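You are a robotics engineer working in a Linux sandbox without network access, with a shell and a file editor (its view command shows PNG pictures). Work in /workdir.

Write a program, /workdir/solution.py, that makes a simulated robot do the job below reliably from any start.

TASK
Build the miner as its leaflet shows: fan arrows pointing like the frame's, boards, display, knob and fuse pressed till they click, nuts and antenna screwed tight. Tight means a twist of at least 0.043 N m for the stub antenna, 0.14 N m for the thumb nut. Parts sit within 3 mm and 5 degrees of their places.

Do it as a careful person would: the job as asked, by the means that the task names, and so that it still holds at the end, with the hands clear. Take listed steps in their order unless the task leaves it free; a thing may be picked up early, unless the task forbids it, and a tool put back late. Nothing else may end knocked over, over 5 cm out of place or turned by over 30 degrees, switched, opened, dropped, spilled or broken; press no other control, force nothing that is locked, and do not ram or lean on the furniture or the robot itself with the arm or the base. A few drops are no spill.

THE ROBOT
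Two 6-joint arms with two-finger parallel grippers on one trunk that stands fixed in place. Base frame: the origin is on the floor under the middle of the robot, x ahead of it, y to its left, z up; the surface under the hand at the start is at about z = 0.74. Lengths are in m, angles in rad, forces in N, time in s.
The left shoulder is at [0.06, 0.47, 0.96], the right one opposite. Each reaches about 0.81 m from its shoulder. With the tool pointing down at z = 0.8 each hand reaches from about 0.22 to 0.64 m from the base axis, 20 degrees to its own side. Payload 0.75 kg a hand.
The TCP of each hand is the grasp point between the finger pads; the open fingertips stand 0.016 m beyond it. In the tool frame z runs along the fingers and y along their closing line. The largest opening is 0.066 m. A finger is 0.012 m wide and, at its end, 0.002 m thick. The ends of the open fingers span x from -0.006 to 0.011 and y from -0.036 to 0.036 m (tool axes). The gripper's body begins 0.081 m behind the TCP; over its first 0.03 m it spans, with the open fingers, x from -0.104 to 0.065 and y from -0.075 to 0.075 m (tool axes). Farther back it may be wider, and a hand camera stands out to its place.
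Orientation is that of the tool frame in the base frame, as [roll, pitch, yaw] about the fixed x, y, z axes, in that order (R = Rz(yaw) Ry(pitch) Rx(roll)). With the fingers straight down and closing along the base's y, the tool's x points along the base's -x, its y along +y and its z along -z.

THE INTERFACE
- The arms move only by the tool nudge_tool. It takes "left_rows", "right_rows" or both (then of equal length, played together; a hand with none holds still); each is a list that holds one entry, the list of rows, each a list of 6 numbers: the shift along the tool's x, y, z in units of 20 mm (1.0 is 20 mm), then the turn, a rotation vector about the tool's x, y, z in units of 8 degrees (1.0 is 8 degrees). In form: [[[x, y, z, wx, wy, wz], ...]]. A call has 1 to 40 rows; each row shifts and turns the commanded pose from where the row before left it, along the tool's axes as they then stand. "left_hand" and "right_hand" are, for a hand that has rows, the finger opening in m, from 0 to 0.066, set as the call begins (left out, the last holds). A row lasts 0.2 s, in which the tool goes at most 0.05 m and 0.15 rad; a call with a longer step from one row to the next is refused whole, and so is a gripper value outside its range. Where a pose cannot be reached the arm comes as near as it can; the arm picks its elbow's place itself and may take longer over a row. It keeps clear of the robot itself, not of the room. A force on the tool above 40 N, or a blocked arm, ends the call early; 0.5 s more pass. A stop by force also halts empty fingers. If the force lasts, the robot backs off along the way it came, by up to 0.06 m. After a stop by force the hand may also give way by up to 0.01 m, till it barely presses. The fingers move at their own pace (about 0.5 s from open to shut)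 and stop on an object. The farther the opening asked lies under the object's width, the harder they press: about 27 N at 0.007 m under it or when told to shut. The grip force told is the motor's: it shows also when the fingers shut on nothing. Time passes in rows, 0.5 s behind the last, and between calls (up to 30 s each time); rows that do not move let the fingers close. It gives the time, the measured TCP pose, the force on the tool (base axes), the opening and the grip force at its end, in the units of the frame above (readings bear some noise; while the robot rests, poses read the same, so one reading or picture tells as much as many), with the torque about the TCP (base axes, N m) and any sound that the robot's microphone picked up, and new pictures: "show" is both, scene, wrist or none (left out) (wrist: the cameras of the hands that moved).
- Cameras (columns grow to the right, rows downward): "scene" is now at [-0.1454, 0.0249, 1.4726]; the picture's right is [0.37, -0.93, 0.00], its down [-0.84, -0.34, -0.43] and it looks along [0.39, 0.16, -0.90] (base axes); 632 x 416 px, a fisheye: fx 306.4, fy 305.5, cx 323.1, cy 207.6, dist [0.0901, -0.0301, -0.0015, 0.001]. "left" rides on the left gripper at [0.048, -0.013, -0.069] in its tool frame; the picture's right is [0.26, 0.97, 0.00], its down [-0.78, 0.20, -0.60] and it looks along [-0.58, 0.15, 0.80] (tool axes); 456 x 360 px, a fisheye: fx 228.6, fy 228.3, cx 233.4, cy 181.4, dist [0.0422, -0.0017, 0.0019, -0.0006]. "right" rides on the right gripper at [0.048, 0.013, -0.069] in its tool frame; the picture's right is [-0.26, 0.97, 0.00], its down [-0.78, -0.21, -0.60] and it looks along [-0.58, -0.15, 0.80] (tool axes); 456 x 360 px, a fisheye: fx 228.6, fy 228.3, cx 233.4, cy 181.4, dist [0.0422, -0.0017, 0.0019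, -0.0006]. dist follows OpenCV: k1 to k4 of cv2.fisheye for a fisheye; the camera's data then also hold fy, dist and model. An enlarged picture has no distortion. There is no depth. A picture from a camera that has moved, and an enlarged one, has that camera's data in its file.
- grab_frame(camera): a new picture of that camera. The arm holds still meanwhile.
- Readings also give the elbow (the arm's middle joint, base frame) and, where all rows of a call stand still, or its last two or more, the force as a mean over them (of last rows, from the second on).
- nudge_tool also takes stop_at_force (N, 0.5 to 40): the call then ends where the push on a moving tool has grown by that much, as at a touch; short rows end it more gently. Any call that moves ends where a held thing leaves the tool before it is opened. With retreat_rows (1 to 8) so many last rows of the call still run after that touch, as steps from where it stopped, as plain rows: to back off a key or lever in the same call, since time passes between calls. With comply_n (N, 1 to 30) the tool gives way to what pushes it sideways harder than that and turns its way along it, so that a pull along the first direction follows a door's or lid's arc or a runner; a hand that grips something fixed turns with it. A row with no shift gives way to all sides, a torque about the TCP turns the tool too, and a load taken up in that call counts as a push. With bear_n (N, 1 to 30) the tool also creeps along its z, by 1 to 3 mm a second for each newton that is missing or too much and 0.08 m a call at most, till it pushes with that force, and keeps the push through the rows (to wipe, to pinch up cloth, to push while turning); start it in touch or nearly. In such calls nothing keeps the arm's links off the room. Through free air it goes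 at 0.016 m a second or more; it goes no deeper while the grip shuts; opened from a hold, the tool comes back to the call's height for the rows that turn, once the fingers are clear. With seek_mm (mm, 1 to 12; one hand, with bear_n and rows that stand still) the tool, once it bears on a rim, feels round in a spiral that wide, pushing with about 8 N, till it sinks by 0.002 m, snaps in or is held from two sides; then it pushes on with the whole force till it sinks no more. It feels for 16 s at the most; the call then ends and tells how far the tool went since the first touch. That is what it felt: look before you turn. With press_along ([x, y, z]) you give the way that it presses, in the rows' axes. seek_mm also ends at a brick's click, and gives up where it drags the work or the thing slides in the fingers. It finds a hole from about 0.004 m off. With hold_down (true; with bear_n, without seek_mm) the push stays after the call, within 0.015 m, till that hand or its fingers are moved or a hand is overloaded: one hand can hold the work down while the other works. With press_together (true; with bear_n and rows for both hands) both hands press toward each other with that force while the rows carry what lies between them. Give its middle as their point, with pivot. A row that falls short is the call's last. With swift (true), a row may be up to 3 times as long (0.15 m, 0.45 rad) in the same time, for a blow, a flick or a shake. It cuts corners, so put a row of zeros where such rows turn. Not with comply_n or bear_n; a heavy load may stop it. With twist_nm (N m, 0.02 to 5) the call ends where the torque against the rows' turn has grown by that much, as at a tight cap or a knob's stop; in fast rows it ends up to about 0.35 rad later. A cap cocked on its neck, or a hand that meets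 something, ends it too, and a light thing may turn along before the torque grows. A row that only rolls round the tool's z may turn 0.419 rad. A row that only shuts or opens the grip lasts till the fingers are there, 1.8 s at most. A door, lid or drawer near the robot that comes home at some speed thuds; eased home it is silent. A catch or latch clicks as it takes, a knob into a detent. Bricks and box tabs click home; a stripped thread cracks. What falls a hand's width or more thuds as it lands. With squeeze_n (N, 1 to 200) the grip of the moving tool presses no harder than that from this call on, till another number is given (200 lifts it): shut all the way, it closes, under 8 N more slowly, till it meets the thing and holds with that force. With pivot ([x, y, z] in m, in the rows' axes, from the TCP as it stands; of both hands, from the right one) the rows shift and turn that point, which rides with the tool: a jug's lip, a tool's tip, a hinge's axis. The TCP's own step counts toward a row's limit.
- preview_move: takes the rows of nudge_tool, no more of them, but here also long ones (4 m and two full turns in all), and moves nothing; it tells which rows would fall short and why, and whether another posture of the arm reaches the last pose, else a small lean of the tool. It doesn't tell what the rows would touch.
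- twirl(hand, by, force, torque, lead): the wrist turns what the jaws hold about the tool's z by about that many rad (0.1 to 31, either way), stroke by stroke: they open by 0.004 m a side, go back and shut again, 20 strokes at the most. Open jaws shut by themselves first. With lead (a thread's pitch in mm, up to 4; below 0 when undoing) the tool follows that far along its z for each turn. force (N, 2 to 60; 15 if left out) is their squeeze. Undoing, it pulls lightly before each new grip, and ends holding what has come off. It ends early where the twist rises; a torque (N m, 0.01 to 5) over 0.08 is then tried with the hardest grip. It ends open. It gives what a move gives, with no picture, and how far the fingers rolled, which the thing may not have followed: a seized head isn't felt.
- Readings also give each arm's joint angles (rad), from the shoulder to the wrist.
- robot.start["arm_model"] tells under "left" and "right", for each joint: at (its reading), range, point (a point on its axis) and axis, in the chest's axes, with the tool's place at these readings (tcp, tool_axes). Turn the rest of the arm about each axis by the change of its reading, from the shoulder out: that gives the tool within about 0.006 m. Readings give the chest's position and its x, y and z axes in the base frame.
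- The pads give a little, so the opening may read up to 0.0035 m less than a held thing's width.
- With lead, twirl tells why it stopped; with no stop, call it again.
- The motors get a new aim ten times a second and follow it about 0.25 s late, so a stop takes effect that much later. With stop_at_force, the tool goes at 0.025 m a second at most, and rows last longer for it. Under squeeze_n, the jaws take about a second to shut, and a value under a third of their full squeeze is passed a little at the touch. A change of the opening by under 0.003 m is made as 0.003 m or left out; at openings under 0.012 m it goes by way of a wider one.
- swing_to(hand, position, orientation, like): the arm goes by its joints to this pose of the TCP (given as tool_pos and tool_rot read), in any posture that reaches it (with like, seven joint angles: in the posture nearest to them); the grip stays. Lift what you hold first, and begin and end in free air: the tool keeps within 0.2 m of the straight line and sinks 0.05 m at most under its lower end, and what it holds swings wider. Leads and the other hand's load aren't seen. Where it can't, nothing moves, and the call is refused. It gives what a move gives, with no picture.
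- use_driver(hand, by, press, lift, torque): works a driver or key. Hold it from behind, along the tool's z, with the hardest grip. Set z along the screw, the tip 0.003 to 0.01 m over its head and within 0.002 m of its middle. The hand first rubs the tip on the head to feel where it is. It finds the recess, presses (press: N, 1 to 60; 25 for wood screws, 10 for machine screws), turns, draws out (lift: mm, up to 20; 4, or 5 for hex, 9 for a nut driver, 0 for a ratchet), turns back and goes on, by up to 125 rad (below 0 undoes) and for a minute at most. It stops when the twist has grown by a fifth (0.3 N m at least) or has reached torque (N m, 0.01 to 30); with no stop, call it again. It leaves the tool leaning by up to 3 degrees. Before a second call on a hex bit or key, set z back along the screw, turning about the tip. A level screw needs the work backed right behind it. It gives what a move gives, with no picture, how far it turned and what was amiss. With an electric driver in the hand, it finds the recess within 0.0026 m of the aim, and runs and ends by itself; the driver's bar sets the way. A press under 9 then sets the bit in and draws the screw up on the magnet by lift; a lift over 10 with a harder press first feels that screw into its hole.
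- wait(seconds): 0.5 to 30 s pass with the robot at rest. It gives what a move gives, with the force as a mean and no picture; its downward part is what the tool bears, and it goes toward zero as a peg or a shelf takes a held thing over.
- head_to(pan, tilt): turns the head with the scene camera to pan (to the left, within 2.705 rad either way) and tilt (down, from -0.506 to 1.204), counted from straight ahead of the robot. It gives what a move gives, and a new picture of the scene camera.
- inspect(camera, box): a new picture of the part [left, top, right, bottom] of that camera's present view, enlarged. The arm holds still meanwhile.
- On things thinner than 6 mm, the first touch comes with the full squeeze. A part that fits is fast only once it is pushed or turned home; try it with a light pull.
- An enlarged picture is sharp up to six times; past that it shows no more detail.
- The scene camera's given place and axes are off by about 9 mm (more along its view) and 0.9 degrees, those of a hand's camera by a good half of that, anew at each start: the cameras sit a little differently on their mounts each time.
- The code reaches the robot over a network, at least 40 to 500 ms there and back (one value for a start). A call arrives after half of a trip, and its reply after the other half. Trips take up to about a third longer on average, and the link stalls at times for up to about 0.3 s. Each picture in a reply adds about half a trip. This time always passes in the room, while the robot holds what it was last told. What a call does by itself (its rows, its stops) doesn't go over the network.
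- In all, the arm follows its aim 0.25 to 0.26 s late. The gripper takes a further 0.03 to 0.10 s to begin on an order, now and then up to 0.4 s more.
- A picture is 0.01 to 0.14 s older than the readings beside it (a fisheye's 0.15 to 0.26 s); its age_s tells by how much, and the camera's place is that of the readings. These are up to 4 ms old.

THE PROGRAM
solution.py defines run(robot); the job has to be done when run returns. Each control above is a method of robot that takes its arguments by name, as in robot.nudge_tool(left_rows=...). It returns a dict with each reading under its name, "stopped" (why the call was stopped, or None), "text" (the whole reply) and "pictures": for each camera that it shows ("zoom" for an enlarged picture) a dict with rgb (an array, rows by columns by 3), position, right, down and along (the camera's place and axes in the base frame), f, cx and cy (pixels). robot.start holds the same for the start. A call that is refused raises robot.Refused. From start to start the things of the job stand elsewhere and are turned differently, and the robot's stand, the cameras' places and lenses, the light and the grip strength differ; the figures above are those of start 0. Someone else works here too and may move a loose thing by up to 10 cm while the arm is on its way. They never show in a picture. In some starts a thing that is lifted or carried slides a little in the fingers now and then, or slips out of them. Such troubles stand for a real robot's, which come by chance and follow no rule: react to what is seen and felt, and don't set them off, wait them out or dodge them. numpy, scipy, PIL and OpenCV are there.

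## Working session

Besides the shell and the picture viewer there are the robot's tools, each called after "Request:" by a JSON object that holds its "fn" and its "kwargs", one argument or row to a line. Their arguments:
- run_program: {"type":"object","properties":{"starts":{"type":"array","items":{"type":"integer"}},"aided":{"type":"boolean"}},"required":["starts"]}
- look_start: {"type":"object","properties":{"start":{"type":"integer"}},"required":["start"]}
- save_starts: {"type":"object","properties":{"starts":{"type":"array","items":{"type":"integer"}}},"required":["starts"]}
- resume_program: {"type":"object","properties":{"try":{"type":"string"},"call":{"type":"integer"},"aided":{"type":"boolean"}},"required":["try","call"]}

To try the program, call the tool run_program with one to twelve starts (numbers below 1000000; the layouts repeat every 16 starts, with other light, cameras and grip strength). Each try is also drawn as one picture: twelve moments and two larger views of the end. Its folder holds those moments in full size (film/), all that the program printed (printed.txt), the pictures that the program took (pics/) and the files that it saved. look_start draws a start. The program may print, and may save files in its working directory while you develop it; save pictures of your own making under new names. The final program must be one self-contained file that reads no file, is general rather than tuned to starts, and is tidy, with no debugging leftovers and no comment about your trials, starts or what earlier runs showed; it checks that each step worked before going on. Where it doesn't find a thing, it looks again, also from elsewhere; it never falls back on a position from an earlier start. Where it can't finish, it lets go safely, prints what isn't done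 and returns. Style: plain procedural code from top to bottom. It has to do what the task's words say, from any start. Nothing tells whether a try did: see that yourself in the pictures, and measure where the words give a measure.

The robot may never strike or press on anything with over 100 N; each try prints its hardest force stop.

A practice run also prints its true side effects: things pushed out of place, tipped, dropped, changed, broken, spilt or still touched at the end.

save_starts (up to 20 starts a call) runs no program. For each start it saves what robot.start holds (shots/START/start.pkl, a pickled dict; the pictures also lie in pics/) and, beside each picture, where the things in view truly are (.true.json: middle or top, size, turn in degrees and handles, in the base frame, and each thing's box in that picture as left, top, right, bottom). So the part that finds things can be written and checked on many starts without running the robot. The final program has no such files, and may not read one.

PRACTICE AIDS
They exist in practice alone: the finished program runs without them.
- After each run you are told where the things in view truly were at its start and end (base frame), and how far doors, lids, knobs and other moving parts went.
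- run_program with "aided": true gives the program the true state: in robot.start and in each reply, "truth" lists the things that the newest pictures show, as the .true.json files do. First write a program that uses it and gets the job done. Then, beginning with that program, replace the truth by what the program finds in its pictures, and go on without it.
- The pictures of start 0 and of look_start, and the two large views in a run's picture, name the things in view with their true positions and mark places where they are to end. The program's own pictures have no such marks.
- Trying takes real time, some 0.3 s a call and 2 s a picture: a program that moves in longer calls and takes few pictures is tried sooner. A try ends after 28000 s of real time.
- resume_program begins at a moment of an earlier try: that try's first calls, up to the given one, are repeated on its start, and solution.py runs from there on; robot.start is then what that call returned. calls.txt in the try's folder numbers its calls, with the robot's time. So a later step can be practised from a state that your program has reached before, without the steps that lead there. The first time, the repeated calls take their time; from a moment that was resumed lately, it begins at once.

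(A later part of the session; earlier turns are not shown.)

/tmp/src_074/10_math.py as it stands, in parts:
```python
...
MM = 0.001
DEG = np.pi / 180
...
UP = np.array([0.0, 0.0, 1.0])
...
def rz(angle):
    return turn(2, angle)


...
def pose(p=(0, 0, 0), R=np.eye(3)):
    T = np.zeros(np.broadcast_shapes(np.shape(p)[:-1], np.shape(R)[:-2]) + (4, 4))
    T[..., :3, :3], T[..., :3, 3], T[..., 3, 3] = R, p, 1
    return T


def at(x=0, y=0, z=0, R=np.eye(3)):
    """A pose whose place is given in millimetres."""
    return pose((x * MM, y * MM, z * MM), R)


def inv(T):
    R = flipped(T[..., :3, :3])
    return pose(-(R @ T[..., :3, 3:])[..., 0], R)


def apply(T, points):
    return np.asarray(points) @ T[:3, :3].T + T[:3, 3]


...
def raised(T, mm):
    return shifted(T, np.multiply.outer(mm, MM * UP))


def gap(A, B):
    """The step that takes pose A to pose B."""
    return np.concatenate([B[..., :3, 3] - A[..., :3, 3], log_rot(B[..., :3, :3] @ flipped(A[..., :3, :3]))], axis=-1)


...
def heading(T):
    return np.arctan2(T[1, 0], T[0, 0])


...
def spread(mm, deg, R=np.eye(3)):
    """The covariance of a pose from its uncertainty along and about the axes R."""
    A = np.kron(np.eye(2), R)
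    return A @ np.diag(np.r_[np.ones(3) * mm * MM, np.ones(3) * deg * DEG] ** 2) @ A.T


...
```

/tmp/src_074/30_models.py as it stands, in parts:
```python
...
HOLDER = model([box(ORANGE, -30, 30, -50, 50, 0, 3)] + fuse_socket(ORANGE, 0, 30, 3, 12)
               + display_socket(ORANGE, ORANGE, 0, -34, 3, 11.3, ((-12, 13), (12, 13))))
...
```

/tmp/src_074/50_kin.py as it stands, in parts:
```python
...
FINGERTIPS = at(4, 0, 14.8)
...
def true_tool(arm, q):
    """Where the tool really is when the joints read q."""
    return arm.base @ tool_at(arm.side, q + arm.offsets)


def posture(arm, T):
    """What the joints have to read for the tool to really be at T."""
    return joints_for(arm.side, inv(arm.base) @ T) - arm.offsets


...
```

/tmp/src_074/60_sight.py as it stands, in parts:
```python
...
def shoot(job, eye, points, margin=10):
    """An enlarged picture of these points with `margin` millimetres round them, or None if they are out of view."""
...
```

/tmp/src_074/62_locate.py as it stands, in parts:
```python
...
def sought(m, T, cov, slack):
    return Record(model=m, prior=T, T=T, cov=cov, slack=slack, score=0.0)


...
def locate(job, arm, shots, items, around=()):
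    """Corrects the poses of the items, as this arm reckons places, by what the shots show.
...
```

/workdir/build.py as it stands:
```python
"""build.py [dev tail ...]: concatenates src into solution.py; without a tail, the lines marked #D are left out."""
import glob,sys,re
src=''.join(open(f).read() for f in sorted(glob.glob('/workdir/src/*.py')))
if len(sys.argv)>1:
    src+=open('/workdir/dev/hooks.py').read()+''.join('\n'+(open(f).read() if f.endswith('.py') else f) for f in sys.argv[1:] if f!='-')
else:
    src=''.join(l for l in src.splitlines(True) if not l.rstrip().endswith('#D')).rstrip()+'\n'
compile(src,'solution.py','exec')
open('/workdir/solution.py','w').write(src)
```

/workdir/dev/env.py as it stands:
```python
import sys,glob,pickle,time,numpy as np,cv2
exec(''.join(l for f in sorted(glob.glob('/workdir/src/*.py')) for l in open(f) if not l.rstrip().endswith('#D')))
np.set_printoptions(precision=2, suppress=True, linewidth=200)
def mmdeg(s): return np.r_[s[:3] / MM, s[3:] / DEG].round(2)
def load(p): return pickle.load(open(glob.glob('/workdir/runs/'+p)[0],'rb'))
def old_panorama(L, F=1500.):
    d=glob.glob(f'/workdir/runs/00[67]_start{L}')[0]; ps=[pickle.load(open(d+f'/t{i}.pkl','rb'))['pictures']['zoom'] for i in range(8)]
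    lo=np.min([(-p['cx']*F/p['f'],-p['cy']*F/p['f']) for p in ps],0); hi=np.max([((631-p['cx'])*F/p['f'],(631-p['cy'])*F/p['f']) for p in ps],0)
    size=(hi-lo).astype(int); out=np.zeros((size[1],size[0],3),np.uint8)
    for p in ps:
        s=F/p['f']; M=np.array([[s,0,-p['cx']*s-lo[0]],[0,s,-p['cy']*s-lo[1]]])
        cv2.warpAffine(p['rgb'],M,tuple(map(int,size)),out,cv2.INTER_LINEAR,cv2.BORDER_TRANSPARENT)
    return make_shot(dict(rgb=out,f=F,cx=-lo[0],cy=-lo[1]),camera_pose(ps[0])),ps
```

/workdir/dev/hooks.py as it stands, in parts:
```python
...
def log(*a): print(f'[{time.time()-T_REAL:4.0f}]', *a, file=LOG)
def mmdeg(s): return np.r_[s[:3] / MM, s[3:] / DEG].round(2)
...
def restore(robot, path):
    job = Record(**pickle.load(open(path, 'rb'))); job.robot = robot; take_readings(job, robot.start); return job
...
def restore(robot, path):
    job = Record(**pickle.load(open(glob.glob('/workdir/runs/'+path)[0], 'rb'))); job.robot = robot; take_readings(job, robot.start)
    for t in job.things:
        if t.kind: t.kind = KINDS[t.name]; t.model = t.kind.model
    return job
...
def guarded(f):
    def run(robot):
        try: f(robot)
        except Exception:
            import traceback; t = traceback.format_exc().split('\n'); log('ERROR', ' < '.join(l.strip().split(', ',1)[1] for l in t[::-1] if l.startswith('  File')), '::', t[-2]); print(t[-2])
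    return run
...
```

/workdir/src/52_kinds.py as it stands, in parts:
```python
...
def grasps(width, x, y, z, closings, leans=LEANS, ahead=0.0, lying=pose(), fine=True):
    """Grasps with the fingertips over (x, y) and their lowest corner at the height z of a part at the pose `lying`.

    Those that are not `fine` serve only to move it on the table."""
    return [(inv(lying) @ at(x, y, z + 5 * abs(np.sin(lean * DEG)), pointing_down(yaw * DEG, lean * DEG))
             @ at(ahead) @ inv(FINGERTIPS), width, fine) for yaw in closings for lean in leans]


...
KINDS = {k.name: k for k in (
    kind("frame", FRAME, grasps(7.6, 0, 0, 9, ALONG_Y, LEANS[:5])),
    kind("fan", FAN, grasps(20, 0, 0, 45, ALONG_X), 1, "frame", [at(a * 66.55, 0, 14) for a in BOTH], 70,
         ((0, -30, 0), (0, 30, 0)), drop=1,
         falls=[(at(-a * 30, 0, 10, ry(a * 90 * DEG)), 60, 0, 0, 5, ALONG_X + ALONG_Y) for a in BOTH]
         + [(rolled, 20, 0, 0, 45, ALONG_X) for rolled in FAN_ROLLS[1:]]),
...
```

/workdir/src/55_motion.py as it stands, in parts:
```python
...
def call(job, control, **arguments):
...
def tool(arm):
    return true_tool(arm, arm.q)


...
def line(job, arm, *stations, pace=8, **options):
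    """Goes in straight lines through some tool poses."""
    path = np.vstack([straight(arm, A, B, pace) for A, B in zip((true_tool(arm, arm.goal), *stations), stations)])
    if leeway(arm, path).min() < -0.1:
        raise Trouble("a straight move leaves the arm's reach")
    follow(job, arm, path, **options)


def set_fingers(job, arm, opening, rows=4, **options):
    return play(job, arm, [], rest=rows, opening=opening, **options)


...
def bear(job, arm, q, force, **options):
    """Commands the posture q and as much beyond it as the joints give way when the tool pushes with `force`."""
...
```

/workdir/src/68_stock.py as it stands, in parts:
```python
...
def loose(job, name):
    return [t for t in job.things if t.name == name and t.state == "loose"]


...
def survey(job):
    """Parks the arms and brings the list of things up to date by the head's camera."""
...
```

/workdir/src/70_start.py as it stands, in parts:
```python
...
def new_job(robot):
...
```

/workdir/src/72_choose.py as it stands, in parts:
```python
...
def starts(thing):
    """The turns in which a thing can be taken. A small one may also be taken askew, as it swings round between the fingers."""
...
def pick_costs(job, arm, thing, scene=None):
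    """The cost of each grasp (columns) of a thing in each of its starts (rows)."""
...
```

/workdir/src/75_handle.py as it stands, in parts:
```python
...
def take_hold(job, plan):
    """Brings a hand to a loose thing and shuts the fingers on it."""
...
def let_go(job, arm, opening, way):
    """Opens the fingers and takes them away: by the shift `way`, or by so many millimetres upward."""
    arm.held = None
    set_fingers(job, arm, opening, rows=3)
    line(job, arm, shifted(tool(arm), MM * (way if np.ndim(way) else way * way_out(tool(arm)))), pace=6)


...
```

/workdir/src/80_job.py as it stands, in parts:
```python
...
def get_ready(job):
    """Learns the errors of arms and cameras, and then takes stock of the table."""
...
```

View /workdir/dev/m.jpg

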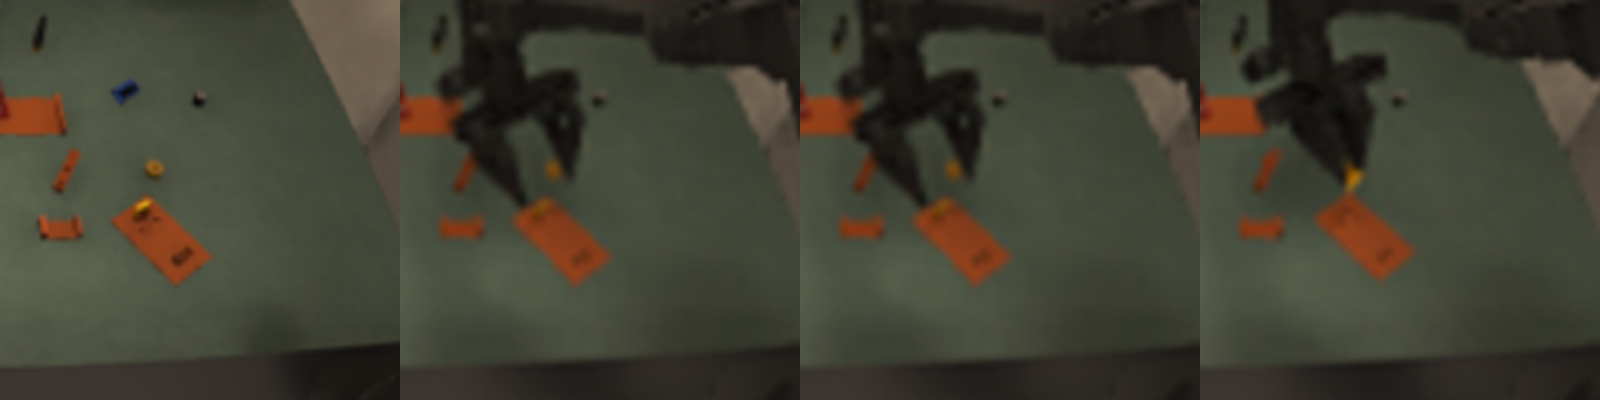

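```bash
cd /workdir; cat > dev/t_jam5.py <<'EOF'

def run(robot):
    n = int(open('/workdir/dev/count').read()); open('/workdir/dev/count', 'w').write(str(n + 1))
    job = restore(robot, '075_start124/cp_0078*'); job.threads = {}
    fuse, holder = loose(job, 'fuse')[0], loose(job, 'holder')[0]
    arm = job.arms[1]; k = fuse.kind
    def look(tag):
        part = sought(HOLDER, holder.T, spread((4, 4, 15), (15, 6, 4)), 25)
        shots = [shoot(job, eye, apply(holder.T, HOLDER.outline), 25) for eye in (job.head, arm.eye)]
        for slack in (25, 6):
            part.slack = slack; locate(job, arm, [s for s in shots if s], [part])
        g = mmdeg(gap(pose(), inv(holder.T) @ part.T))
        log('GO', tag, 'holder', g, round(part.score, 2), arm.force, arm.opening)
        return g[2] > 5, part.T
    s, g, pause = VARIANTS[n]
    if pause: call(job, 'wait', seconds=pause)
    take_hold(job, Record(thing=fuse, arm=arm, grasp=g, start=starts(fuse)[s]))
    T = true_tool(arm, arm.goal)
    for again in range(8):
        line(job, arm, raised(T, 18), pace=6)
        stuck, H = look((s, g, pause, again))
        if not stuck: break
        line(job, arm, raised(T, -1), pace=3)
        set_fingers(job, arm, 45)
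        line(job, arm, T @ at(y=4 * (-1) ** again), pace=3)
        T = true_tool(arm, arm.goal)
        set_fingers(job, arm, 0)
run = guarded(run)
EOF
echo 0 > dev/count; python3 build.py "VARIANTS=[(1,30,0),(0,9,0),(1,30,11)]" dev/t_jam5.py
```

```text
(no output)
```

Request:
{"fn": "resume_program", "kwargs": {
  "try": "075_start124",
  "call": 78,
  "aided": true
}}

```text
start 124: the program ran to its end; ended at 226 s after 14 calls; force stops 0; side effects: mn fuse is still touched; picture: runs/087_start124/film.png
truly, at the start (base frame, m): miner frame middle [0.533, 0.154, 0.786], turned 178.0 degrees; case fan middle [0.367, 0.487, 0.77], turned 79.0 degrees; case fan middle [0.473, 0.401, 0.77], turned -98.0 degrees; fan guard middle [0.487, 0.285, 0.78], turned -90.0 degrees; fan guard middle [0.515, 0.285, 0.78], turned -90.0 degrees; copper bus bar middle [0.55, 0.016, 0.744], turned -123.0 degrees; copper bus bar middle [0.452, -0.25, 0.744], turned 61.0 degrees; side panel middle [0.543, 0.285, 0.784], turned -90.0 degrees; side panel middle [0.571, 0.285, 0.784], turned -90.0 degrees; top deck middle [0.477, -0.047, 0.758], turned -151.0 degrees; hash board middle [0.265, 0.138, 0.78], turned -102.0 degrees; hash board middle [0.3, 0.131, 0.78], turned -102.0 degrees; hash board middle [0.335, 0.123, 0.78], turned -102.0 degrees; thumb nut middle [0.421, 0.087, 0.746], turned -90.0 degrees; thumb nut middle [0.449, -0.351, 0.746], turned -104.0 degrees; control board middle [0.561, -0.173, 0.751], turned -175.0 degrees
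truly, at the end (base frame, m): miner frame middle [0.533, 0.154, 0.786], turned 178.0 degrees; case fan middle [0.367, 0.487, 0.77], turned 79.0 degrees; case fan middle [0.473, 0.401, 0.77], turned -98.0 degrees; fan guard middle [0.487, 0.285, 0.78], turned -90.0 degrees; fan guard middle [0.515, 0.285, 0.78], turned -90.0 degrees; copper bus bar middle [0.55, 0.016, 0.744], turned -123.0 degrees; copper bus bar middle [0.452, -0.25, 0.744], turned 61.0 degrees; side panel middle [0.543, 0.285, 0.784], turned -90.0 degrees; side panel middle [0.571, 0.285, 0.784], turned -90.0 degrees; top deck middle [0.477, -0.047, 0.758], turned -151.0 degrees; hash board middle [0.265, 0.138, 0.78], turned -102.0 degrees; hash board middle [0.3, 0.131, 0.78], turned -102.0 degrees; hash board middle [0.335, 0.123, 0.78], turned -102.0 degrees; thumb nut middle [0.421, 0.087, 0.746], turned -90.0 degrees; thumb nut middle [0.449, -0.351, 0.746], turned -104.0 degrees; control board middle [0.561, -0.173, 0.751], turned -175.0 degrees
```

Request:
{"fn": "resume_program", "kwargs": {
  "try": "075_start124",
  "call": 78,
  "aided": true
}}

```text
start 124: the program ran to its end; ended at 322 s after 69 calls; force stops 0; side effects: mn fuse is still touched; picture: runs/088_start124/film.png
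truly, at the start (base frame, m): miner frame middle [0.533, 0.154, 0.786], turned 178.0 degrees; case fan middle [0.367, 0.487, 0.77], turned 79.0 degrees; case fan middle [0.473, 0.401, 0.77], turned -98.0 degrees; fan guard middle [0.487, 0.285, 0.78], turned -90.0 degrees; fan guard middle [0.515, 0.285, 0.78], turned -90.0 degrees; copper bus bar middle [0.55, 0.016, 0.744], turned -123.0 degrees; copper bus bar middle [0.452, -0.25, 0.744], turned 61.0 degrees; side panel middle [0.543, 0.285, 0.784], turned -90.0 degrees; side panel middle [0.571, 0.285, 0.784], turned -90.0 degrees; top deck middle [0.477, -0.047, 0.758], turned -151.0 degrees; hash board middle [0.265, 0.138, 0.78], turned -102.0 degrees; hash board middle [0.3, 0.131, 0.78], turned -102.0 degrees; hash board middle [0.335, 0.123, 0.78], turned -102.0 degrees; thumb nut middle [0.421, 0.087, 0.746], turned -90.0 degrees; thumb nut middle [0.449, -0.351, 0.746], turned -104.0 degrees; control board middle [0.561, -0.173, 0.751], turned -175.0 degrees
truly, at the end (base frame, m): miner frame middle [0.533, 0.154, 0.786], turned 178.0 degrees; case fan middle [0.367, 0.487, 0.77], turned 79.0 degrees; case fan middle [0.473, 0.401, 0.77], turned -98.0 degrees; fan guard middle [0.487, 0.285, 0.78], turned -90.0 degrees; fan guard middle [0.515, 0.285, 0.78], turned -90.0 degrees; copper bus bar middle [0.55, 0.016, 0.744], turned -123.0 degrees; copper bus bar middle [0.452, -0.25, 0.744], turned 61.0 degrees; side panel middle [0.543, 0.285, 0.784], turned -90.0 degrees; side panel middle [0.571, 0.285, 0.784], turned -90.0 degrees; top deck middle [0.477, -0.047, 0.758], turned -151.0 degrees; hash board middle [0.265, 0.138, 0.78], turned -102.0 degrees; hash board middle [0.3, 0.131, 0.78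], turned -102.0 degrees; hash board middle [0.335, 0.123, 0.78], turned -102.0 degrees; thumb nut middle [0.421, 0.087, 0.746], turned -90.0 degrees; control board middle [0.561, -0.173, 0.751], turned -175.0 degrees; fuse middle [0.393, -0.32, 0.759], turned -57.0 degrees
```

```bash
cd /workdir; grep "GO\|ERROR\|call \|gripped" runs/08[78]_start124/log.txt | cut -c1-200
```

```text
runs/087_start124/log.txt:[   5]   gripped fuse 18.0 of 19.1 27.8 [-0.5   0.34 -0.48  0.11  0.05 -0.04]
runs/087_start124/log.txt:[   7] GO (1, 30, 0, 0) holder [-7.31 -2.76  1.71  0.08  0.13  3.35] 0.62 [ 4.   1.5 -1.6] 18.0
runs/088_start124/log.txt:[   5]   gripped fuse 18.2 of 19.1 27.5 [-0.83  0.67 -0.98 -0.01 -0.2   0.05]
runs/088_start124/log.txt:[   8] GO (0, 9, 0, 0) holder [ 1.35 -0.62 20.18  0.05  0.33 -1.2 ] 0.57 [-0.7  0.2 -1.8] 18.2
runs/088_start124/log.txt:[  13] GO (0, 9, 0, 1) holder [ 4.58 -3.46 21.18 -0.56 -0.01  1.62] 0.56 [ 1.1  1.6 -1.5] 18.2
runs/088_start124/log.txt:[  17] GO (0, 9, 0, 2) holder [ 0.83 -3.36 22.11 -0.56  0.64 -0.93] 0.56 [ 1.7  1.5 -1.6] 18.0
runs/088_start124/log.txt:[  22] GO (0, 9, 0, 3) holder [ 4.23 -3.17 20.84 -0.23  0.14  1.9 ] 0.58 [ 2.2  1.5 -1.6] 18.2
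runs/088_start124/log.txt:[  28] GO (0, 9, 0, 4) holder [-3.41 -2.05 19.47  0.35  0.46  5.85] 0.58 [ 0.  -0.1 -2.7] 18.0
runs/088_start124/log.txt:[  34] GO (0, 9, 0, 5) holder [-3.16 -4.04 20.02  0.01  0.46 13.71] 0.58 [ 2.4  1.7 -1.1] 18.4
runs/088_start124/log.txt:[  40] GO (0, 9, 0, 6) holder [-7.12 -4.95 17.99  0.02  0.32 12.28] 0.56 [-0.3  0.2 -2.6] 18.2
runs/088_start124/log.txt:[  45] GO (0, 9, 0, 7) holder [-4.34 -6.14 17.73  0.59  0.36 15.51] 0.57 [ 1.   0.8 -1. ] 18.4
```

```bash
cd /workdir; cat > dev/t_jam5.py <<'EOF'

def run(robot):
    n = int(open('/workdir/dev/count').read()); open('/workdir/dev/count', 'w').write(str(n + 1))
    job = restore(robot, '075_start124/cp_0078*'); job.threads = {}
    fuse, holder = loose(job, 'fuse')[0], loose(job, 'holder')[0]
    arm = job.arms[1]; k = fuse.kind
    def look(tag):
        part = sought(HOLDER, holder.T, spread((4, 4, 15), (15, 6, 4)), 25)
        shots = [shoot(job, eye, apply(holder.T, HOLDER.outline), 25) for eye in (job.head, arm.eye)]
        for slack in (25, 6):
            part.slack = slack; locate(job, arm, [s for s in shots if s], [part])
        g = mmdeg(gap(pose(), inv(holder.T) @ part.T))
        log('GO', tag, 'holder', g, round(part.score, 2), arm.force, arm.opening)
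        return g[2] > 5, part.T
    def tryout(tag):
        T = tool(arm); T = true_tool(arm, arm.goal)
        line(job, arm, raised(T, 18), pace=6)
        stuck, H = look(tag)
        if stuck: line(job, arm, T, pace=3)
        return stuck
    take_hold(job, Record(thing=fuse, arm=arm, grasp=0, start=starts(fuse)[0]))
    T = true_tool(arm, arm.goal); c = (T @ FINGERTIPS)[:3, 3]
    if not tryout('plain'): return
    for force, turn in ((10, -14), (10, 14), (22, -14), (22, 14)):
        for t in (0, turn / 2, turn, turn / 2, 0):
            bear(job, arm, posture(arm, pose(c, rz(t * DEG)) @ pose(-c) @ T), -force * UP)
            log('   twist', t, arm.twist, arm.force, arm.opening, round((heading(tool(arm)) - heading(T)) / DEG, 1))
        bear(job, arm, arm.goal, 0 * UP)
        if not tryout((force, turn)): return
    line(job, arm, raised(T, -1), pace=3)
    let_go(job, arm, 25, 30)
    for s, g in ((1, 30), (0, 20), (1, 28), (0, 30)):
        survey(job); fuse, holder = loose(job, 'fuse')[0], loose(job, 'holder')[0]
        if np.isinf(pick_costs(job, arm, fuse)[s, g]): log('GO cannot', s, g); continue
        take_hold(job, Record(thing=fuse, arm=arm, grasp=g, start=starts(fuse)[s]))
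        if not tryout((s, g)): return
        let_go(job, arm, 35, 30)
run = guarded(run)
EOF
echo 0 > dev/count; python3 build.py dev/t_jam5.py
```

```text
(no output)
```

Request:
{"fn": "resume_program", "kwargs": {
  "try": "075_start124",
  "call": 78,
  "aided": true
}}

```text
start 124: the program ran to its end; ended at 377 s after 113 calls; force stops 0; side effects: none; picture: runs/089_start124/film.png
truly, at the start (base frame, m): miner frame middle [0.533, 0.154, 0.786], turned 178.0 degrees; case fan middle [0.367, 0.487, 0.77], turned 79.0 degrees; case fan middle [0.473, 0.401, 0.77], turned -98.0 degrees; fan guard middle [0.487, 0.285, 0.78], turned -90.0 degrees; fan guard middle [0.515, 0.285, 0.78], turned -90.0 degrees; copper bus bar middle [0.55, 0.016, 0.744], turned -123.0 degrees; copper bus bar middle [0.452, -0.25, 0.744], turned 61.0 degrees; side panel middle [0.543, 0.285, 0.784], turned -90.0 degrees; side panel middle [0.571, 0.285, 0.784], turned -90.0 degrees; top deck middle [0.477, -0.047, 0.758], turned -151.0 degrees; hash board middle [0.265, 0.138, 0.78], turned -102.0 degrees; hash board middle [0.3, 0.131, 0.78], turned -102.0 degrees; hash board middle [0.335, 0.123, 0.78], turned -102.0 degrees; thumb nut middle [0.421, 0.087, 0.746], turned -90.0 degrees; thumb nut middle [0.449, -0.351, 0.746], turned -104.0 degrees; control board middle [0.561, -0.173, 0.751], turned -175.0 degrees
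truly, at the end (base frame, m): miner frame middle [0.533, 0.154, 0.786], turned 178.0 degrees; case fan middle [0.367, 0.487, 0.77], turned 79.0 degrees; case fan middle [0.473, 0.401, 0.77], turned -98.0 degrees; fan guard middle [0.487, 0.285, 0.78], turned -90.0 degrees; fan guard middle [0.515, 0.285, 0.78], turned -90.0 degrees; copper bus bar middle [0.55, 0.016, 0.744], turned -123.0 degrees; copper bus bar middle [0.452, -0.25, 0.744], turned 61.0 degrees; side panel middle [0.543, 0.285, 0.784], turned -90.0 degrees; side panel middle [0.571, 0.285, 0.784], turned -90.0 degrees; top deck middle [0.477, -0.047, 0.758], turned -151.0 degrees; hash board middle [0.265, 0.138, 0.78], turned -102.0 degrees; hash board middle [0.3, 0.131, 0.78], turned -102.0 degrees; hash board middle [0.335, 0.123, 0.78], turned -102.0 degrees; thumb nut middle [0.421, 0.087, 0.746], turned -90.0 degrees; thumb nut middle [0.449, -0.351, 0.746], turned -104.0 degrees; control board middle [0.561, -0.173, 0.751], turned -175.0 degrees
```

```bash
cd /workdir; grep "GO\|ERROR\|call \|gripped\|twist" runs/089_start124/log.txt | cut -c1-200
```

```text
[   5]   gripped fuse 4.4 of 5.0 27.7 [ 0.81  0.16 -0.06 -0.38 -0.11 -0.07]
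[   8] GO plain holder [ 2.24 -0.29 17.36 -0.5   1.78 -1.74] 0.66 [-0.6 -1.  -1.8] 4.199999999999999
[  10]    twist 0 0.08 [-0.1 -0.4 18.8] 4.199999999999999 -0.0
[  11]    twist -7.0 0.15 [ 1.6  0.  16.8] 4.199999999999999 -6.3
[  11]    twist -14 0.15 [ 1.9  1.3 18.1] 4.199999999999999 -13.0
[  12]    twist -7.0 -0.06 [ 0.9  0.2 14.6] 4.199999999999999 -7.4
[  13]    twist 0 -0.14 [-0.7  0.6 16.1] 4.199999999999999 -0.5
[  16] GO (10, -14) holder [ 2.38 -2.32 18.04 -0.91  1.88 -4.66] 0.64 [ 0.3 -0.5 -1.1] 4.199999999999999
[  17]    twist 0 0.01 [ 0.6  0.7 14.7] 4.199999999999999 -0.2
[  18]    twist 7.0 -0.13 [-0.3  0.  16.7] 4.199999999999999 6.4
[  19]    twist 14 -0.19 [-1.  -0.6 18.1] 4.199999999999999 13.2
[  20]    twist 7.0 0.2 [ 0.5 -1.3 19.6] 4.199999999999999 7.7
[  20]    twist 0 0.15 [ 1.9  0.1 17.4] 4.199999999999999 0.7
[  24] GO (10, 14) holder [ 3.31 -1.47 17.65 -0.18  1.79 -3.53] 0.64 [-0.1 -0.3 -2.6] 4.199999999999999
[  25]    twist 0 -0.03 [ 1.1  0.7 25.4] 4.199999999999999 0.2
[  26]    twist -7.0 0.25 [ 0.6 -0.6 32.8] 4.199999999999999 -5.7
[  27]    twist -14 0.31 [-0.6  0.  34.4] 4.4 -12.8
[  28]    twist -7.0 -0.13 [ 0.1  2.5 25.8] 4.199999999999999 -7.2
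[  28]    twist 0 -0.23 [-1.4  0.4 27. ] 4.4 -0.7
[  32] GO (22, -14) holder [ 3.89 -2.12 17.36 -0.5   1.51 -3.71] 0.63 [-0.9  0.6 -2.3] 4.199999999999999
[  34]    twist 0 0.02 [ 0.   0.  26.3] 4.199999999999999 0.2
[  35]    twist 7.0 -0.2 [-2.   0.3 28.6] 4.4 6.8
[  35]    twist 14 -0.2 [-2.7 -0.1 29.3] 4.4 13.2
[  36]    twist 7.0 0.24 [-1.  -1.  33.3] 4.4 8.5
[  37]    twist 0 0.26 [-0.6 -0.9 34. ] 4.4 1.7
[  40] GO (22, 14) holder [ 1.36 -3.47 17.99 -0.76  1.78 -1.95] 0.65 [ 2.1  0.4 -1.7] 4.199999999999999
[  60]   gripped fuse 18.0 of 19.1 28.6 [ 0.12  0.69 -0.25 -0.03  0.09 -0.02]
[  62] GO (1, 30) holder [ 0.68 -1.64 19.51  0.15  0.11  0.77] 0.61 [ 2.9  0.8 -1.8] 18.0
[  74] GO cannot 0 20
[  84] GO cannot 1 28
[  94] GO cannot 0 30
```

```bash
cd /workdir; cat > /tmp/t9.py <<'EOF'
exec(open('/workdir/dev/env.py').read())
job = Record(**load('075_start124/cp_0078*'))
fuse, holder = loose(job,'fuse')[0], loose(job,'holder')[0]
k=KINDS['fuse']; fuse.kind=k
c=pick_costs(job,job.arms[1],fuse)
for s,g in zip(*np.nonzero(np.isfinite(c[:2]))):
    L=inv(holder.T)@fuse.T@k.turns[s]@k.grasps[g]
    print(s,g,(L@FINGERTIPS)[:3,3]/MM, L[:3,2], L[:3,1], k.widths[g], round(c[s,g],1))
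EOF
python3 /tmp/t9.py
cat > dev/t_jam6.py <<'EOF'

def run(robot):
    job = new_job(robot); get_ready(job)
    fuse, holder = loose(job, 'fuse')[0], loose(job, 'holder')[0]
    arm = job.arms[1]; k = fuse.kind
    def look(tag):
        part = sought(HOLDER, holder.T, spread((4, 4, 15), (15, 6, 4)), 25)
        shots = [shoot(job, eye, apply(holder.T, HOLDER.outline), 25) for eye in (job.head, arm.eye)]
        for slack in (25, 6):
            part.slack = slack; locate(job, arm, [s for s in shots if s], [part])
        g = mmdeg(gap(pose(), inv(holder.T) @ part.T))
        log('GO', tag, 'holder', g, round(part.score, 2), arm.force, arm.opening)
        return g[2] > 7
    log('GO fuse in holder', mmdeg(gap(pose(), inv(holder.T) @ fuse.T)))
    c = pick_costs(job, arm, fuse)[:2]
    lean = np.array([(inv(holder.T) @ fuse.T @ k.turns[s] @ k.grasps)[:, 1, 2] for s in (0, 1)])
    s, g = np.unravel_index(np.where(np.isfinite(c) & (k.widths == 19.1), np.abs(lean - 0.69) + 0.01 * c, np.inf).argmin(), c.shape)
    take_hold(job, Record(thing=fuse, arm=arm, grasp=g, start=starts(fuse)[s]))
    line(job, arm, raised(true_tool(arm, arm.goal), 18), pace=6)
    look((s, g, lean[s, g]))
run = guarded(run)
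EOF
python3 build.py dev/t_jam6.py
```

```text
0 0 [  0.25 -35.71  16.31] [ 0. -0. -1.] [-0.05 -1.    0.  ] 5.0 0.0
0 1 [  0.25 -35.71  17.17] [-0.17  0.01 -0.99] [-0.05 -1.    0.  ] 5.0 0.2
0 2 [  0.25 -35.71  17.17] [ 0.18 -0.01 -0.98] [-0.05 -1.    0.  ] 5.0 0.2
0 3 [  0.25 -35.71  18.02] [-0.34  0.02 -0.94] [-0.05 -1.    0.  ] 5.0 0.6
0 4 [  0.25 -35.71  18.02] [ 0.34 -0.02 -0.94] [-0.05 -1.    0.  ] 5.0 0.6
0 5 [  0.25 -35.71  16.31] [ 0. -0. -1.] [ 1.   -0.05  0.  ] 19.1 0.0
0 6 [  0.25 -35.71  17.17] [-0.01 -0.17 -0.98] [ 1.   -0.05  0.  ] 19.1 0.2
0 7 [  0.25 -35.71  17.17] [ 0.01  0.17 -0.98] [ 1.   -0.05  0.  ] 19.1 0.2
0 9 [  0.25 -35.71  18.02] [ 0.02  0.34 -0.94] [ 1.   -0.05  0.  ] 19.1 0.6
1 0 [  0.25 -35.71  16.31] [ 0. -0. -1.] [ 0.05  1.   -0.  ] 5.0 0.0
1 1 [  0.25 -35.71  17.17] [ 0.18 -0.01 -0.98] [ 0.05  1.   -0.  ] 5.0 0.2
1 2 [  0.25 -35.71  17.17] [-0.17  0.01 -0.99] [ 0.05  1.   -0.  ] 5.0 0.2
1 3 [  0.25 -35.71  18.02] [ 0.34 -0.02 -0.94] [ 0.05  1.   -0.  ] 5.0 0.6
1 4 [  0.25 -35.71  18.02] [-0.34  0.02 -0.94] [ 0.05  1.   -0.  ] 5.0 0.6
1 30 [  0.14 -37.7   18.81] [ 0.04  0.69 -0.72] [ 1.   -0.05  0.  ] 19.1 3.1
```

Request:
{"fn": "run_program", "kwargs": {
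  "starts": [12,28,44,60],
  "aided": true
}}

```text
start 12: the program ran to its end; ended at 212 s after 90 calls; force stops 0; side effects: mn fuse is still touched; picture: runs/090_start12/film.png
truly, at the start (base frame, m): miner frame middle [0.533, 0.154, 0.786], turned 178.0 degrees; case fan middle [0.367, 0.487, 0.77], turned 79.0 degrees; case fan middle [0.473, 0.401, 0.77], turned -98.0 degrees; fan guard middle [0.487, 0.285, 0.78], turned -90.0 degrees; fan guard middle [0.515, 0.285, 0.78], turned -90.0 degrees; copper bus bar middle [0.55, 0.016, 0.744], turned -123.0 degrees; copper bus bar middle [0.452, -0.25, 0.744], turned 61.0 degrees; side panel middle [0.543, 0.285, 0.784], turned -90.0 degrees; side panel middle [0.571, 0.285, 0.784], turned -90.0 degrees; top deck middle [0.477, -0.047, 0.758], turned -151.0 degrees; hash board middle [0.265, 0.138, 0.78], turned -102.0 degrees; hash board middle [0.3, 0.131, 0.78], turned -102.0 degrees; hash board middle [0.335, 0.123, 0.78], turned -102.0 degrees; thumb nut middle [0.421, 0.087, 0.746], turned -90.0 degrees; control board middle [0.561, -0.173, 0.751], turned -175.0 degrees; stub antenna middle [0.652, -0.246, 0.768], turned -85.0 degrees
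truly, at the end (base frame, m): miner frame middle [0.533, 0.154, 0.786], turned 178.0 degrees; case fan middle [0.367, 0.487, 0.77], turned 79.0 degrees; case fan middle [0.473, 0.401, 0.77], turned -98.0 degrees; fan guard middle [0.487, 0.285, 0.78], turned -90.0 degrees; fan guard middle [0.515, 0.285, 0.78], turned -90.0 degrees; copper bus bar middle [0.452, -0.25, 0.744], turned 61.0 degrees; side panel middle [0.543, 0.285, 0.784], turned -90.0 degrees; side panel middle [0.571, 0.285, 0.784], turned -90.0 degrees; top deck middle [0.477, -0.047, 0.758], turned -151.0 degrees; hash board middle [0.265, 0.138, 0.78], turned -102.0 degrees; hash board middle [0.3, 0.131, 0.78], turned -102.0 degrees; hash board middle [0.335, 0.123, 0.78], turned -102.0 degrees; thumb nut middle [0.421, 0.087, 0.746], turned -90.0 degrees; thumb nut middle [0.449, -0.351, 0.746], turned -104.0 degrees; control board middle [0.561, -0.173, 0.751], turned -175.0 degrees; speed knob middle [0.561, -0.44, 0.747], turned -30.0 degrees

start 28: the program ran to its end; ended at 212 s after 88 calls; force stops 0; side effects: mn fuse is still touched; picture: runs/090_start28/film.png
truly, at the start (base frame, m): miner frame middle [0.533, 0.154, 0.786], turned 178.0 degrees; case fan middle [0.367, 0.487, 0.77], turned 79.0 degrees; case fan middle [0.473, 0.401, 0.77], turned -98.0 degrees; fan guard middle [0.487, 0.285, 0.78], turned -90.0 degrees; fan guard middle [0.515, 0.285, 0.78], turned -90.0 degrees; copper bus bar middle [0.55, 0.016, 0.744], turned -123.0 degrees; copper bus bar middle [0.452, -0.25, 0.744], turned 61.0 degrees; side panel middle [0.543, 0.285, 0.784], turned -90.0 degrees; side panel middle [0.571, 0.285, 0.784], turned -90.0 degrees; top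 deck middle [0.477, -0.048, 0.758], turned -151.0 degrees; hash board middle [0.265, 0.138, 0.78], turned -102.0 degrees; hash board middle [0.3, 0.131, 0.78], turned -102.0 degrees; hash board middle [0.335, 0.123, 0.78], turned -102.0 degrees; thumb nut middle [0.421, 0.087, 0.746], turned -90.0 degrees; thumb nut middle [0.449, -0.351, 0.746], turned -104.0 degrees; control board middle [0.561, -0.173, 0.751], turned -175.0 degrees
truly, at the end (base frame, m): miner frame middle [0.533, 0.154, 0.786], turned 178.0 degrees; case fan middle [0.367, 0.487, 0.77], turned 79.0 degrees; case fan middle [0.473, 0.401, 0.77], turned -98.0 degrees; fan guard middle [0.487, 0.285, 0.78], turned -90.0 degrees; fan guard middle [0.515, 0.285, 0.78], turned -90.0 degrees; copper bus bar middle [0.452, -0.25, 0.744], turned 61.0 degrees; side panel middle [0.543, 0.285, 0.784], turned -90.0 degrees; side panel middle [0.571, 0.285, 0.784], turned -90.0 degrees; top deck middle [0.477, -0.048, 0.758], turned -151.0 degrees; hash board middle [0.265, 0.138, 0.78], turned -102.0 degrees; hash board middle [0.3, 0.131, 0.78], turned -102.0 degrees; hash board middle [0.335, 0.123, 0.78], turned -102.0 degrees; thumb nut middle [0.421, 0.087, 0.746], turned -90.0 degrees; control board middle [0.561, -0.173, 0.751], turned -175.0 degrees; fuse middle [0.39, -0.32, 0.774], turned -55.0 degrees; small parts stand middle [0.366, -0.347, 0.746], turned -53.0 degrees

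start 44: the program ran to its end; ended at 199 s after 88 calls; force stops 0; side effects: mn fuse is still touched; picture: runs/090_start44/film.png
truly, at the start (base frame, m): miner frame middle [0.533, 0.154, 0.786], turned 178.0 degrees; case fan middle [0.367, 0.487, 0.77], turned 79.0 degrees; case fan middle [0.473, 0.401, 0.77], turned -98.0 degrees; fan guard middle [0.487, 0.285, 0.78], turned -90.0 degrees; fan guard middle [0.515, 0.285, 0.78], turned -90.0 degrees; copper bus bar middle [0.55, 0.016, 0.744], turned -123.0 degrees; copper bus bar middle [0.452, -0.25, 0.744], turned 61.0 degrees; side panel middle [0.543, 0.285, 0.784], turned -90.0 degrees; side panel middle [0.571, 0.285, 0.784], turned -90.0 degrees; top deck middle [0.477, -0.047, 0.758], turned -151.0 degrees; hash board middle [0.265, 0.138, 0.78], turned -102.0 degrees; hash board middle [0.3, 0.131, 0.78], turned -102.0 degrees; hash board middle [0.335, 0.123, 0.78], turned -102.0 degrees; thumb nut middle [0.421, 0.087, 0.746], turned -90.0 degrees; thumb nut middle [0.449, -0.351, 0.746], turned -104.0 degrees; control board middle [0.561, -0.173, 0.751], turned -175.0 degrees
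truly, at the end (base frame, m): miner frame middle [0.533, 0.154, 0.786], turned 178.0 degrees; case fan middle [0.367, 0.487, 0.77], turned 79.0 degrees; case fan middle [0.473, 0.401, 0.77], turned -98.0 degrees; fan guard middle [0.487, 0.285, 0.78], turned -90.0 degrees; fan guard middle [0.515, 0.285, 0.78], turned -90.0 degrees; copper bus bar middle [0.55, 0.016, 0.744], turned -123.0 degrees; copper bus bar middle [0.452, -0.25, 0.744], turned 61.0 degrees; side panel middle [0.543, 0.285, 0.784], turned -90.0 degrees; side panel middle [0.571, 0.285, 0.784], turned -90.0 degrees; top deck middle [0.477, -0.047, 0.758], turned -151.0 degrees; hash board middle [0.265, 0.138, 0.78], turned -102.0 degrees; hash board middle [0.3, 0.131, 0.78], turned -102.0 degrees; hash board middle [0.335, 0.123, 0.78], turned -102.0 degrees; thumb nut middle [0.421, 0.087, 0.746], turned -90.0 degrees; thumb nut middle [0.449, -0.351, 0.746], turned -104.0 degrees; control board middle [0.561, -0.173, 0.751], turned -175.0 degrees

start 60: the program ran to its end; ended at 213 s after 88 calls; force stops 0; side effects: mn fuse is still touched; picture: runs/090_start60/film.png
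truly, at the start (base frame, m): miner frame middle [0.533, 0.154, 0.786], turned 178.0 degrees; case fan middle [0.367, 0.487, 0.77], turned 79.0 degrees; case fan middle [0.473, 0.401, 0.77], turned -98.0 degrees; fan guard middle [0.487, 0.285, 0.78], turned -90.0 degrees; fan guard middle [0.515, 0.285, 0.78], turned -90.0 degrees; copper bus bar middle [0.55, 0.016, 0.744], turned -123.0 degrees; copper bus bar middle [0.452, -0.25, 0.744], turned 61.0 degrees; side panel middle [0.543, 0.285, 0.784], turned -90.0 degrees; side panel middle [0.571, 0.285, 0.784], turned -90.0 degrees; top deck middle [0.477, -0.047, 0.758], turned -151.0 degrees; hash board middle [0.265, 0.138, 0.78], turned -102.0 degrees; hash board middle [0.3, 0.131, 0.78], turned -102.0 degrees; hash board middle [0.335, 0.123, 0.78], turned -102.0 degrees; thumb nut middle [0.421, 0.087, 0.746], turned -90.0 degrees; thumb nut middle [0.449, -0.351, 0.746], turned -104.0 degrees; control board middle [0.561, -0.173, 0.751], turned -175.0 degrees
truly, at the end (base frame, m): miner frame middle [0.533, 0.154, 0.786], turned 178.0 degrees; case fan middle [0.367, 0.487, 0.77], turned 79.0 degrees; case fan middle [0.473, 0.401, 0.77], turned -98.0 degrees; fan guard middle [0.487, 0.285, 0.78], turned -90.0 degrees; fan guard middle [0.515, 0.285, 0.78], turned -90.0 degrees; copper bus bar middle [0.452, -0.25, 0.744], turned 61.0 degrees; side panel middle [0.543, 0.285, 0.784], turned -90.0 degrees; side panel middle [0.571, 0.285, 0.784], turned -90.0 degrees; top deck middle [0.477, -0.047, 0.758], turned -151.0 degrees; hash board middle [0.265, 0.138, 0.78], turned -102.0 degrees; hash board middle [0.3, 0.131, 0.78], turned -102.0 degrees; hash board middle [0.335, 0.123, 0.78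], turned -102.0 degrees; thumb nut middle [0.421, 0.087, 0.746], turned -90.0 degrees; thumb nut middle [0.449, -0.351, 0.746], turned -104.0 degrees; control board middle [0.561, -0.173, 0.751], turned -175.0 degrees; fuse middle [0.39, -0.319, 0.773], turned -57.0 degrees
```

```bash
cd /workdir; grep "GO\|ERROR\|call \|gripped\|twist" runs/090_start*/log.txt | grep -v checkpoint | cut -c1-200
```

```text
runs/090_start12/log.txt:[ 124] GO fuse in holder [  0.2  -35.75   5.76  -0.01  -0.12  -3.19]
runs/090_start12/log.txt:[ 132]   gripped fuse 18.1 of 19.1 33.1 [-0.62  0.37 -0.28 -0.21  0.04  0.06]
runs/090_start12/log.txt:[ 134] GO (np.int64(1), np.int64(30), np.float64(0.6934717132228057)) holder [-6.95 -3.77 -0.5   0.26 -0.25  0.57] 0.64 [ 3.2  1.6 -1.8] 18.1
runs/090_start28/log.txt:[ 124] GO fuse in holder [  0.28 -35.45   5.87  -0.12   0.08  -2.56]
runs/090_start28/log.txt:[ 131]   gripped fuse 18.0 of 19.1 23.2 [ 0.43  0.04 -0.29 -0.03 -0.21  0.06]
runs/090_start28/log.txt:[ 134] GO (np.int64(1), np.int64(30), np.float64(0.6924551233306139)) holder [-7.78 -3.   -0.75  0.11 -0.13  3.18] 0.69 [ 2.2  1.5 -2.1] 18.0
runs/090_start44/log.txt:[ 122] GO fuse in holder [  0.27 -35.62   5.76  -0.01  -0.07  -3.26]
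runs/090_start44/log.txt:[ 128]   gripped fuse 18.0 of 19.1 33.1 [ 0.14  0.85 -0.66  0.51 -0.06 -0.19]
runs/090_start44/log.txt:[ 130] GO (np.int64(1), np.int64(30), np.float64(0.6933822062455347)) holder [ 1.44 -2.62 20.81  0.07  0.04 -1.45] 0.56 [ 2.9  1.5 -3. ] 18.0
runs/090_start60/log.txt:[ 123] GO fuse in holder [  0.22 -35.75   5.74   0.04  -0.08  -2.81]
runs/090_start60/log.txt:[ 130]   gripped fuse 18.2 of 19.1 28.2 [-0.11  0.66 -0.74  0.14 -0.29 -0.23]
runs/090_start60/log.txt:[ 132] GO (np.int64(1), np.int64(30), np.float64(0.6942492105218216)) holder [-5.27 -4.65 -0.25  0.44 -0.25  1.42] 0.66 [ 3.3  1.8 -1.7] 18.2
```

```bash
cd /workdir; cat src/62_locate.py | sed -n 1,55p
```

```text
# ---------------------------------------------------------------- measuring from several sides

def sought(m, T, cov, slack):
    return Record(model=m, prior=T, T=T, cov=cov, slack=slack, score=0.0)


def camera_doubt(arm, shot, point):
    """How far a camera may disagree with the arm about things near a point."""
    if shot.eye is not arm.eye:
        return spread(1.5, 0.4)
    A = lever(point - shot.T[:3, 3])
    return A @ spread(0.3, 0.15) @ A.T


def evidence(item, shot, cov, others, veils):
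    """What one shot says about the step from an item's expected pose: (weight matrix, weighted step, the fit)."""
    found = fit(item.model, item.T, cov, shot, item.slack, others, veils)
    ray = found.T[:3, 3] - shot.T[:3, 3]
    coarseness = MM / norm(item.model.high - item.model.low)
    depth = np.r_[0.2 * coarseness * ray, 0, 0, 0]
    soften = np.linalg.inv(np.eye(6) + found.info @ (spread(0.12, 0.6 * coarseness / DEG) + np.outer(depth, depth)))
    belief = np.clip((found.score - 0.2) / 0.3, 0.01, 1) ** 2 * min(found.count * coarseness / 1.5, 1)
    return belief * soften @ found.info, belief * soften @ (found.info + np.linalg.inv(cov)) @ gap(item.T, found.T), found


def locate(job, arm, shots, items, around=()):
    """Corrects the poses of the items, as this arm reckons places, by what the shots show.

    Each camera may be a little off, but by the same for all that it shows; a shot that contradicts the rest fades out."""
    n, point, terms = len(items), items[0].T[:3, 3], []
    doubts = [camera_doubt(arm, shot, point) for shot in shots]
    firm = block_diag(*[np.linalg.inv(cov) for cov in [item.cov for item in items] + doubts])
    for k, shot in enumerate(shots):
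        for j, item in enumerate(items):
            H, A = np.zeros((6, len(firm))), lever(item.T[:3, 3] - point)
            H[:, 6 * j:6 * j + 6], H[:, 6 * (n + k):6 * (n + k) + 6] = np.eye(6), A
            others = [(o.model, o.T) for o in items if o is not item] + list(around)
            cov = item.cov + A @ doubts[k] @ A.T
            info, pull, found = evidence(item, shot, cov, others, hands(job))
            surprise = gap(item.prior, found.T) @ np.linalg.solve(np.eye(6) + info @ cov, info) @ gap(item.prior, found.T)
            terms.append(Record(H=H, info=info, pull=pull, step=gap(item.T, found.T), weight=1 / (1 + surprise / 6),
                                found=found, item=item))
    back = np.concatenate([gap(item.T, item.prior) for item in items] + [np.zeros(6 * len(shots))])
    for softness in (100, 30, 15, 12, 12, 12):
        x = np.linalg.solve(firm + sum(t.weight * t.H.T @ t.info @ t.H for t in terms),
                            firm @ back + sum(t.weight * t.H.T @ t.pull for t in terms))
        for t in terms:
            t.weight = 1 / (1 + (t.H @ x - t.step) @ t.info @ (t.H @ x - t.step) / softness)
    for j, item in enumerate(items):
        item.step = x[6 * j:6 * j + 6]
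        item.T = moved(item.T, item.step)
        item.score = max([t.found.score for t in terms if t.item is item and t.found.count >= 40 and t.weight > 0.3] + [0.0])
    log_locate(job, shots, items, terms, around)  #D
```

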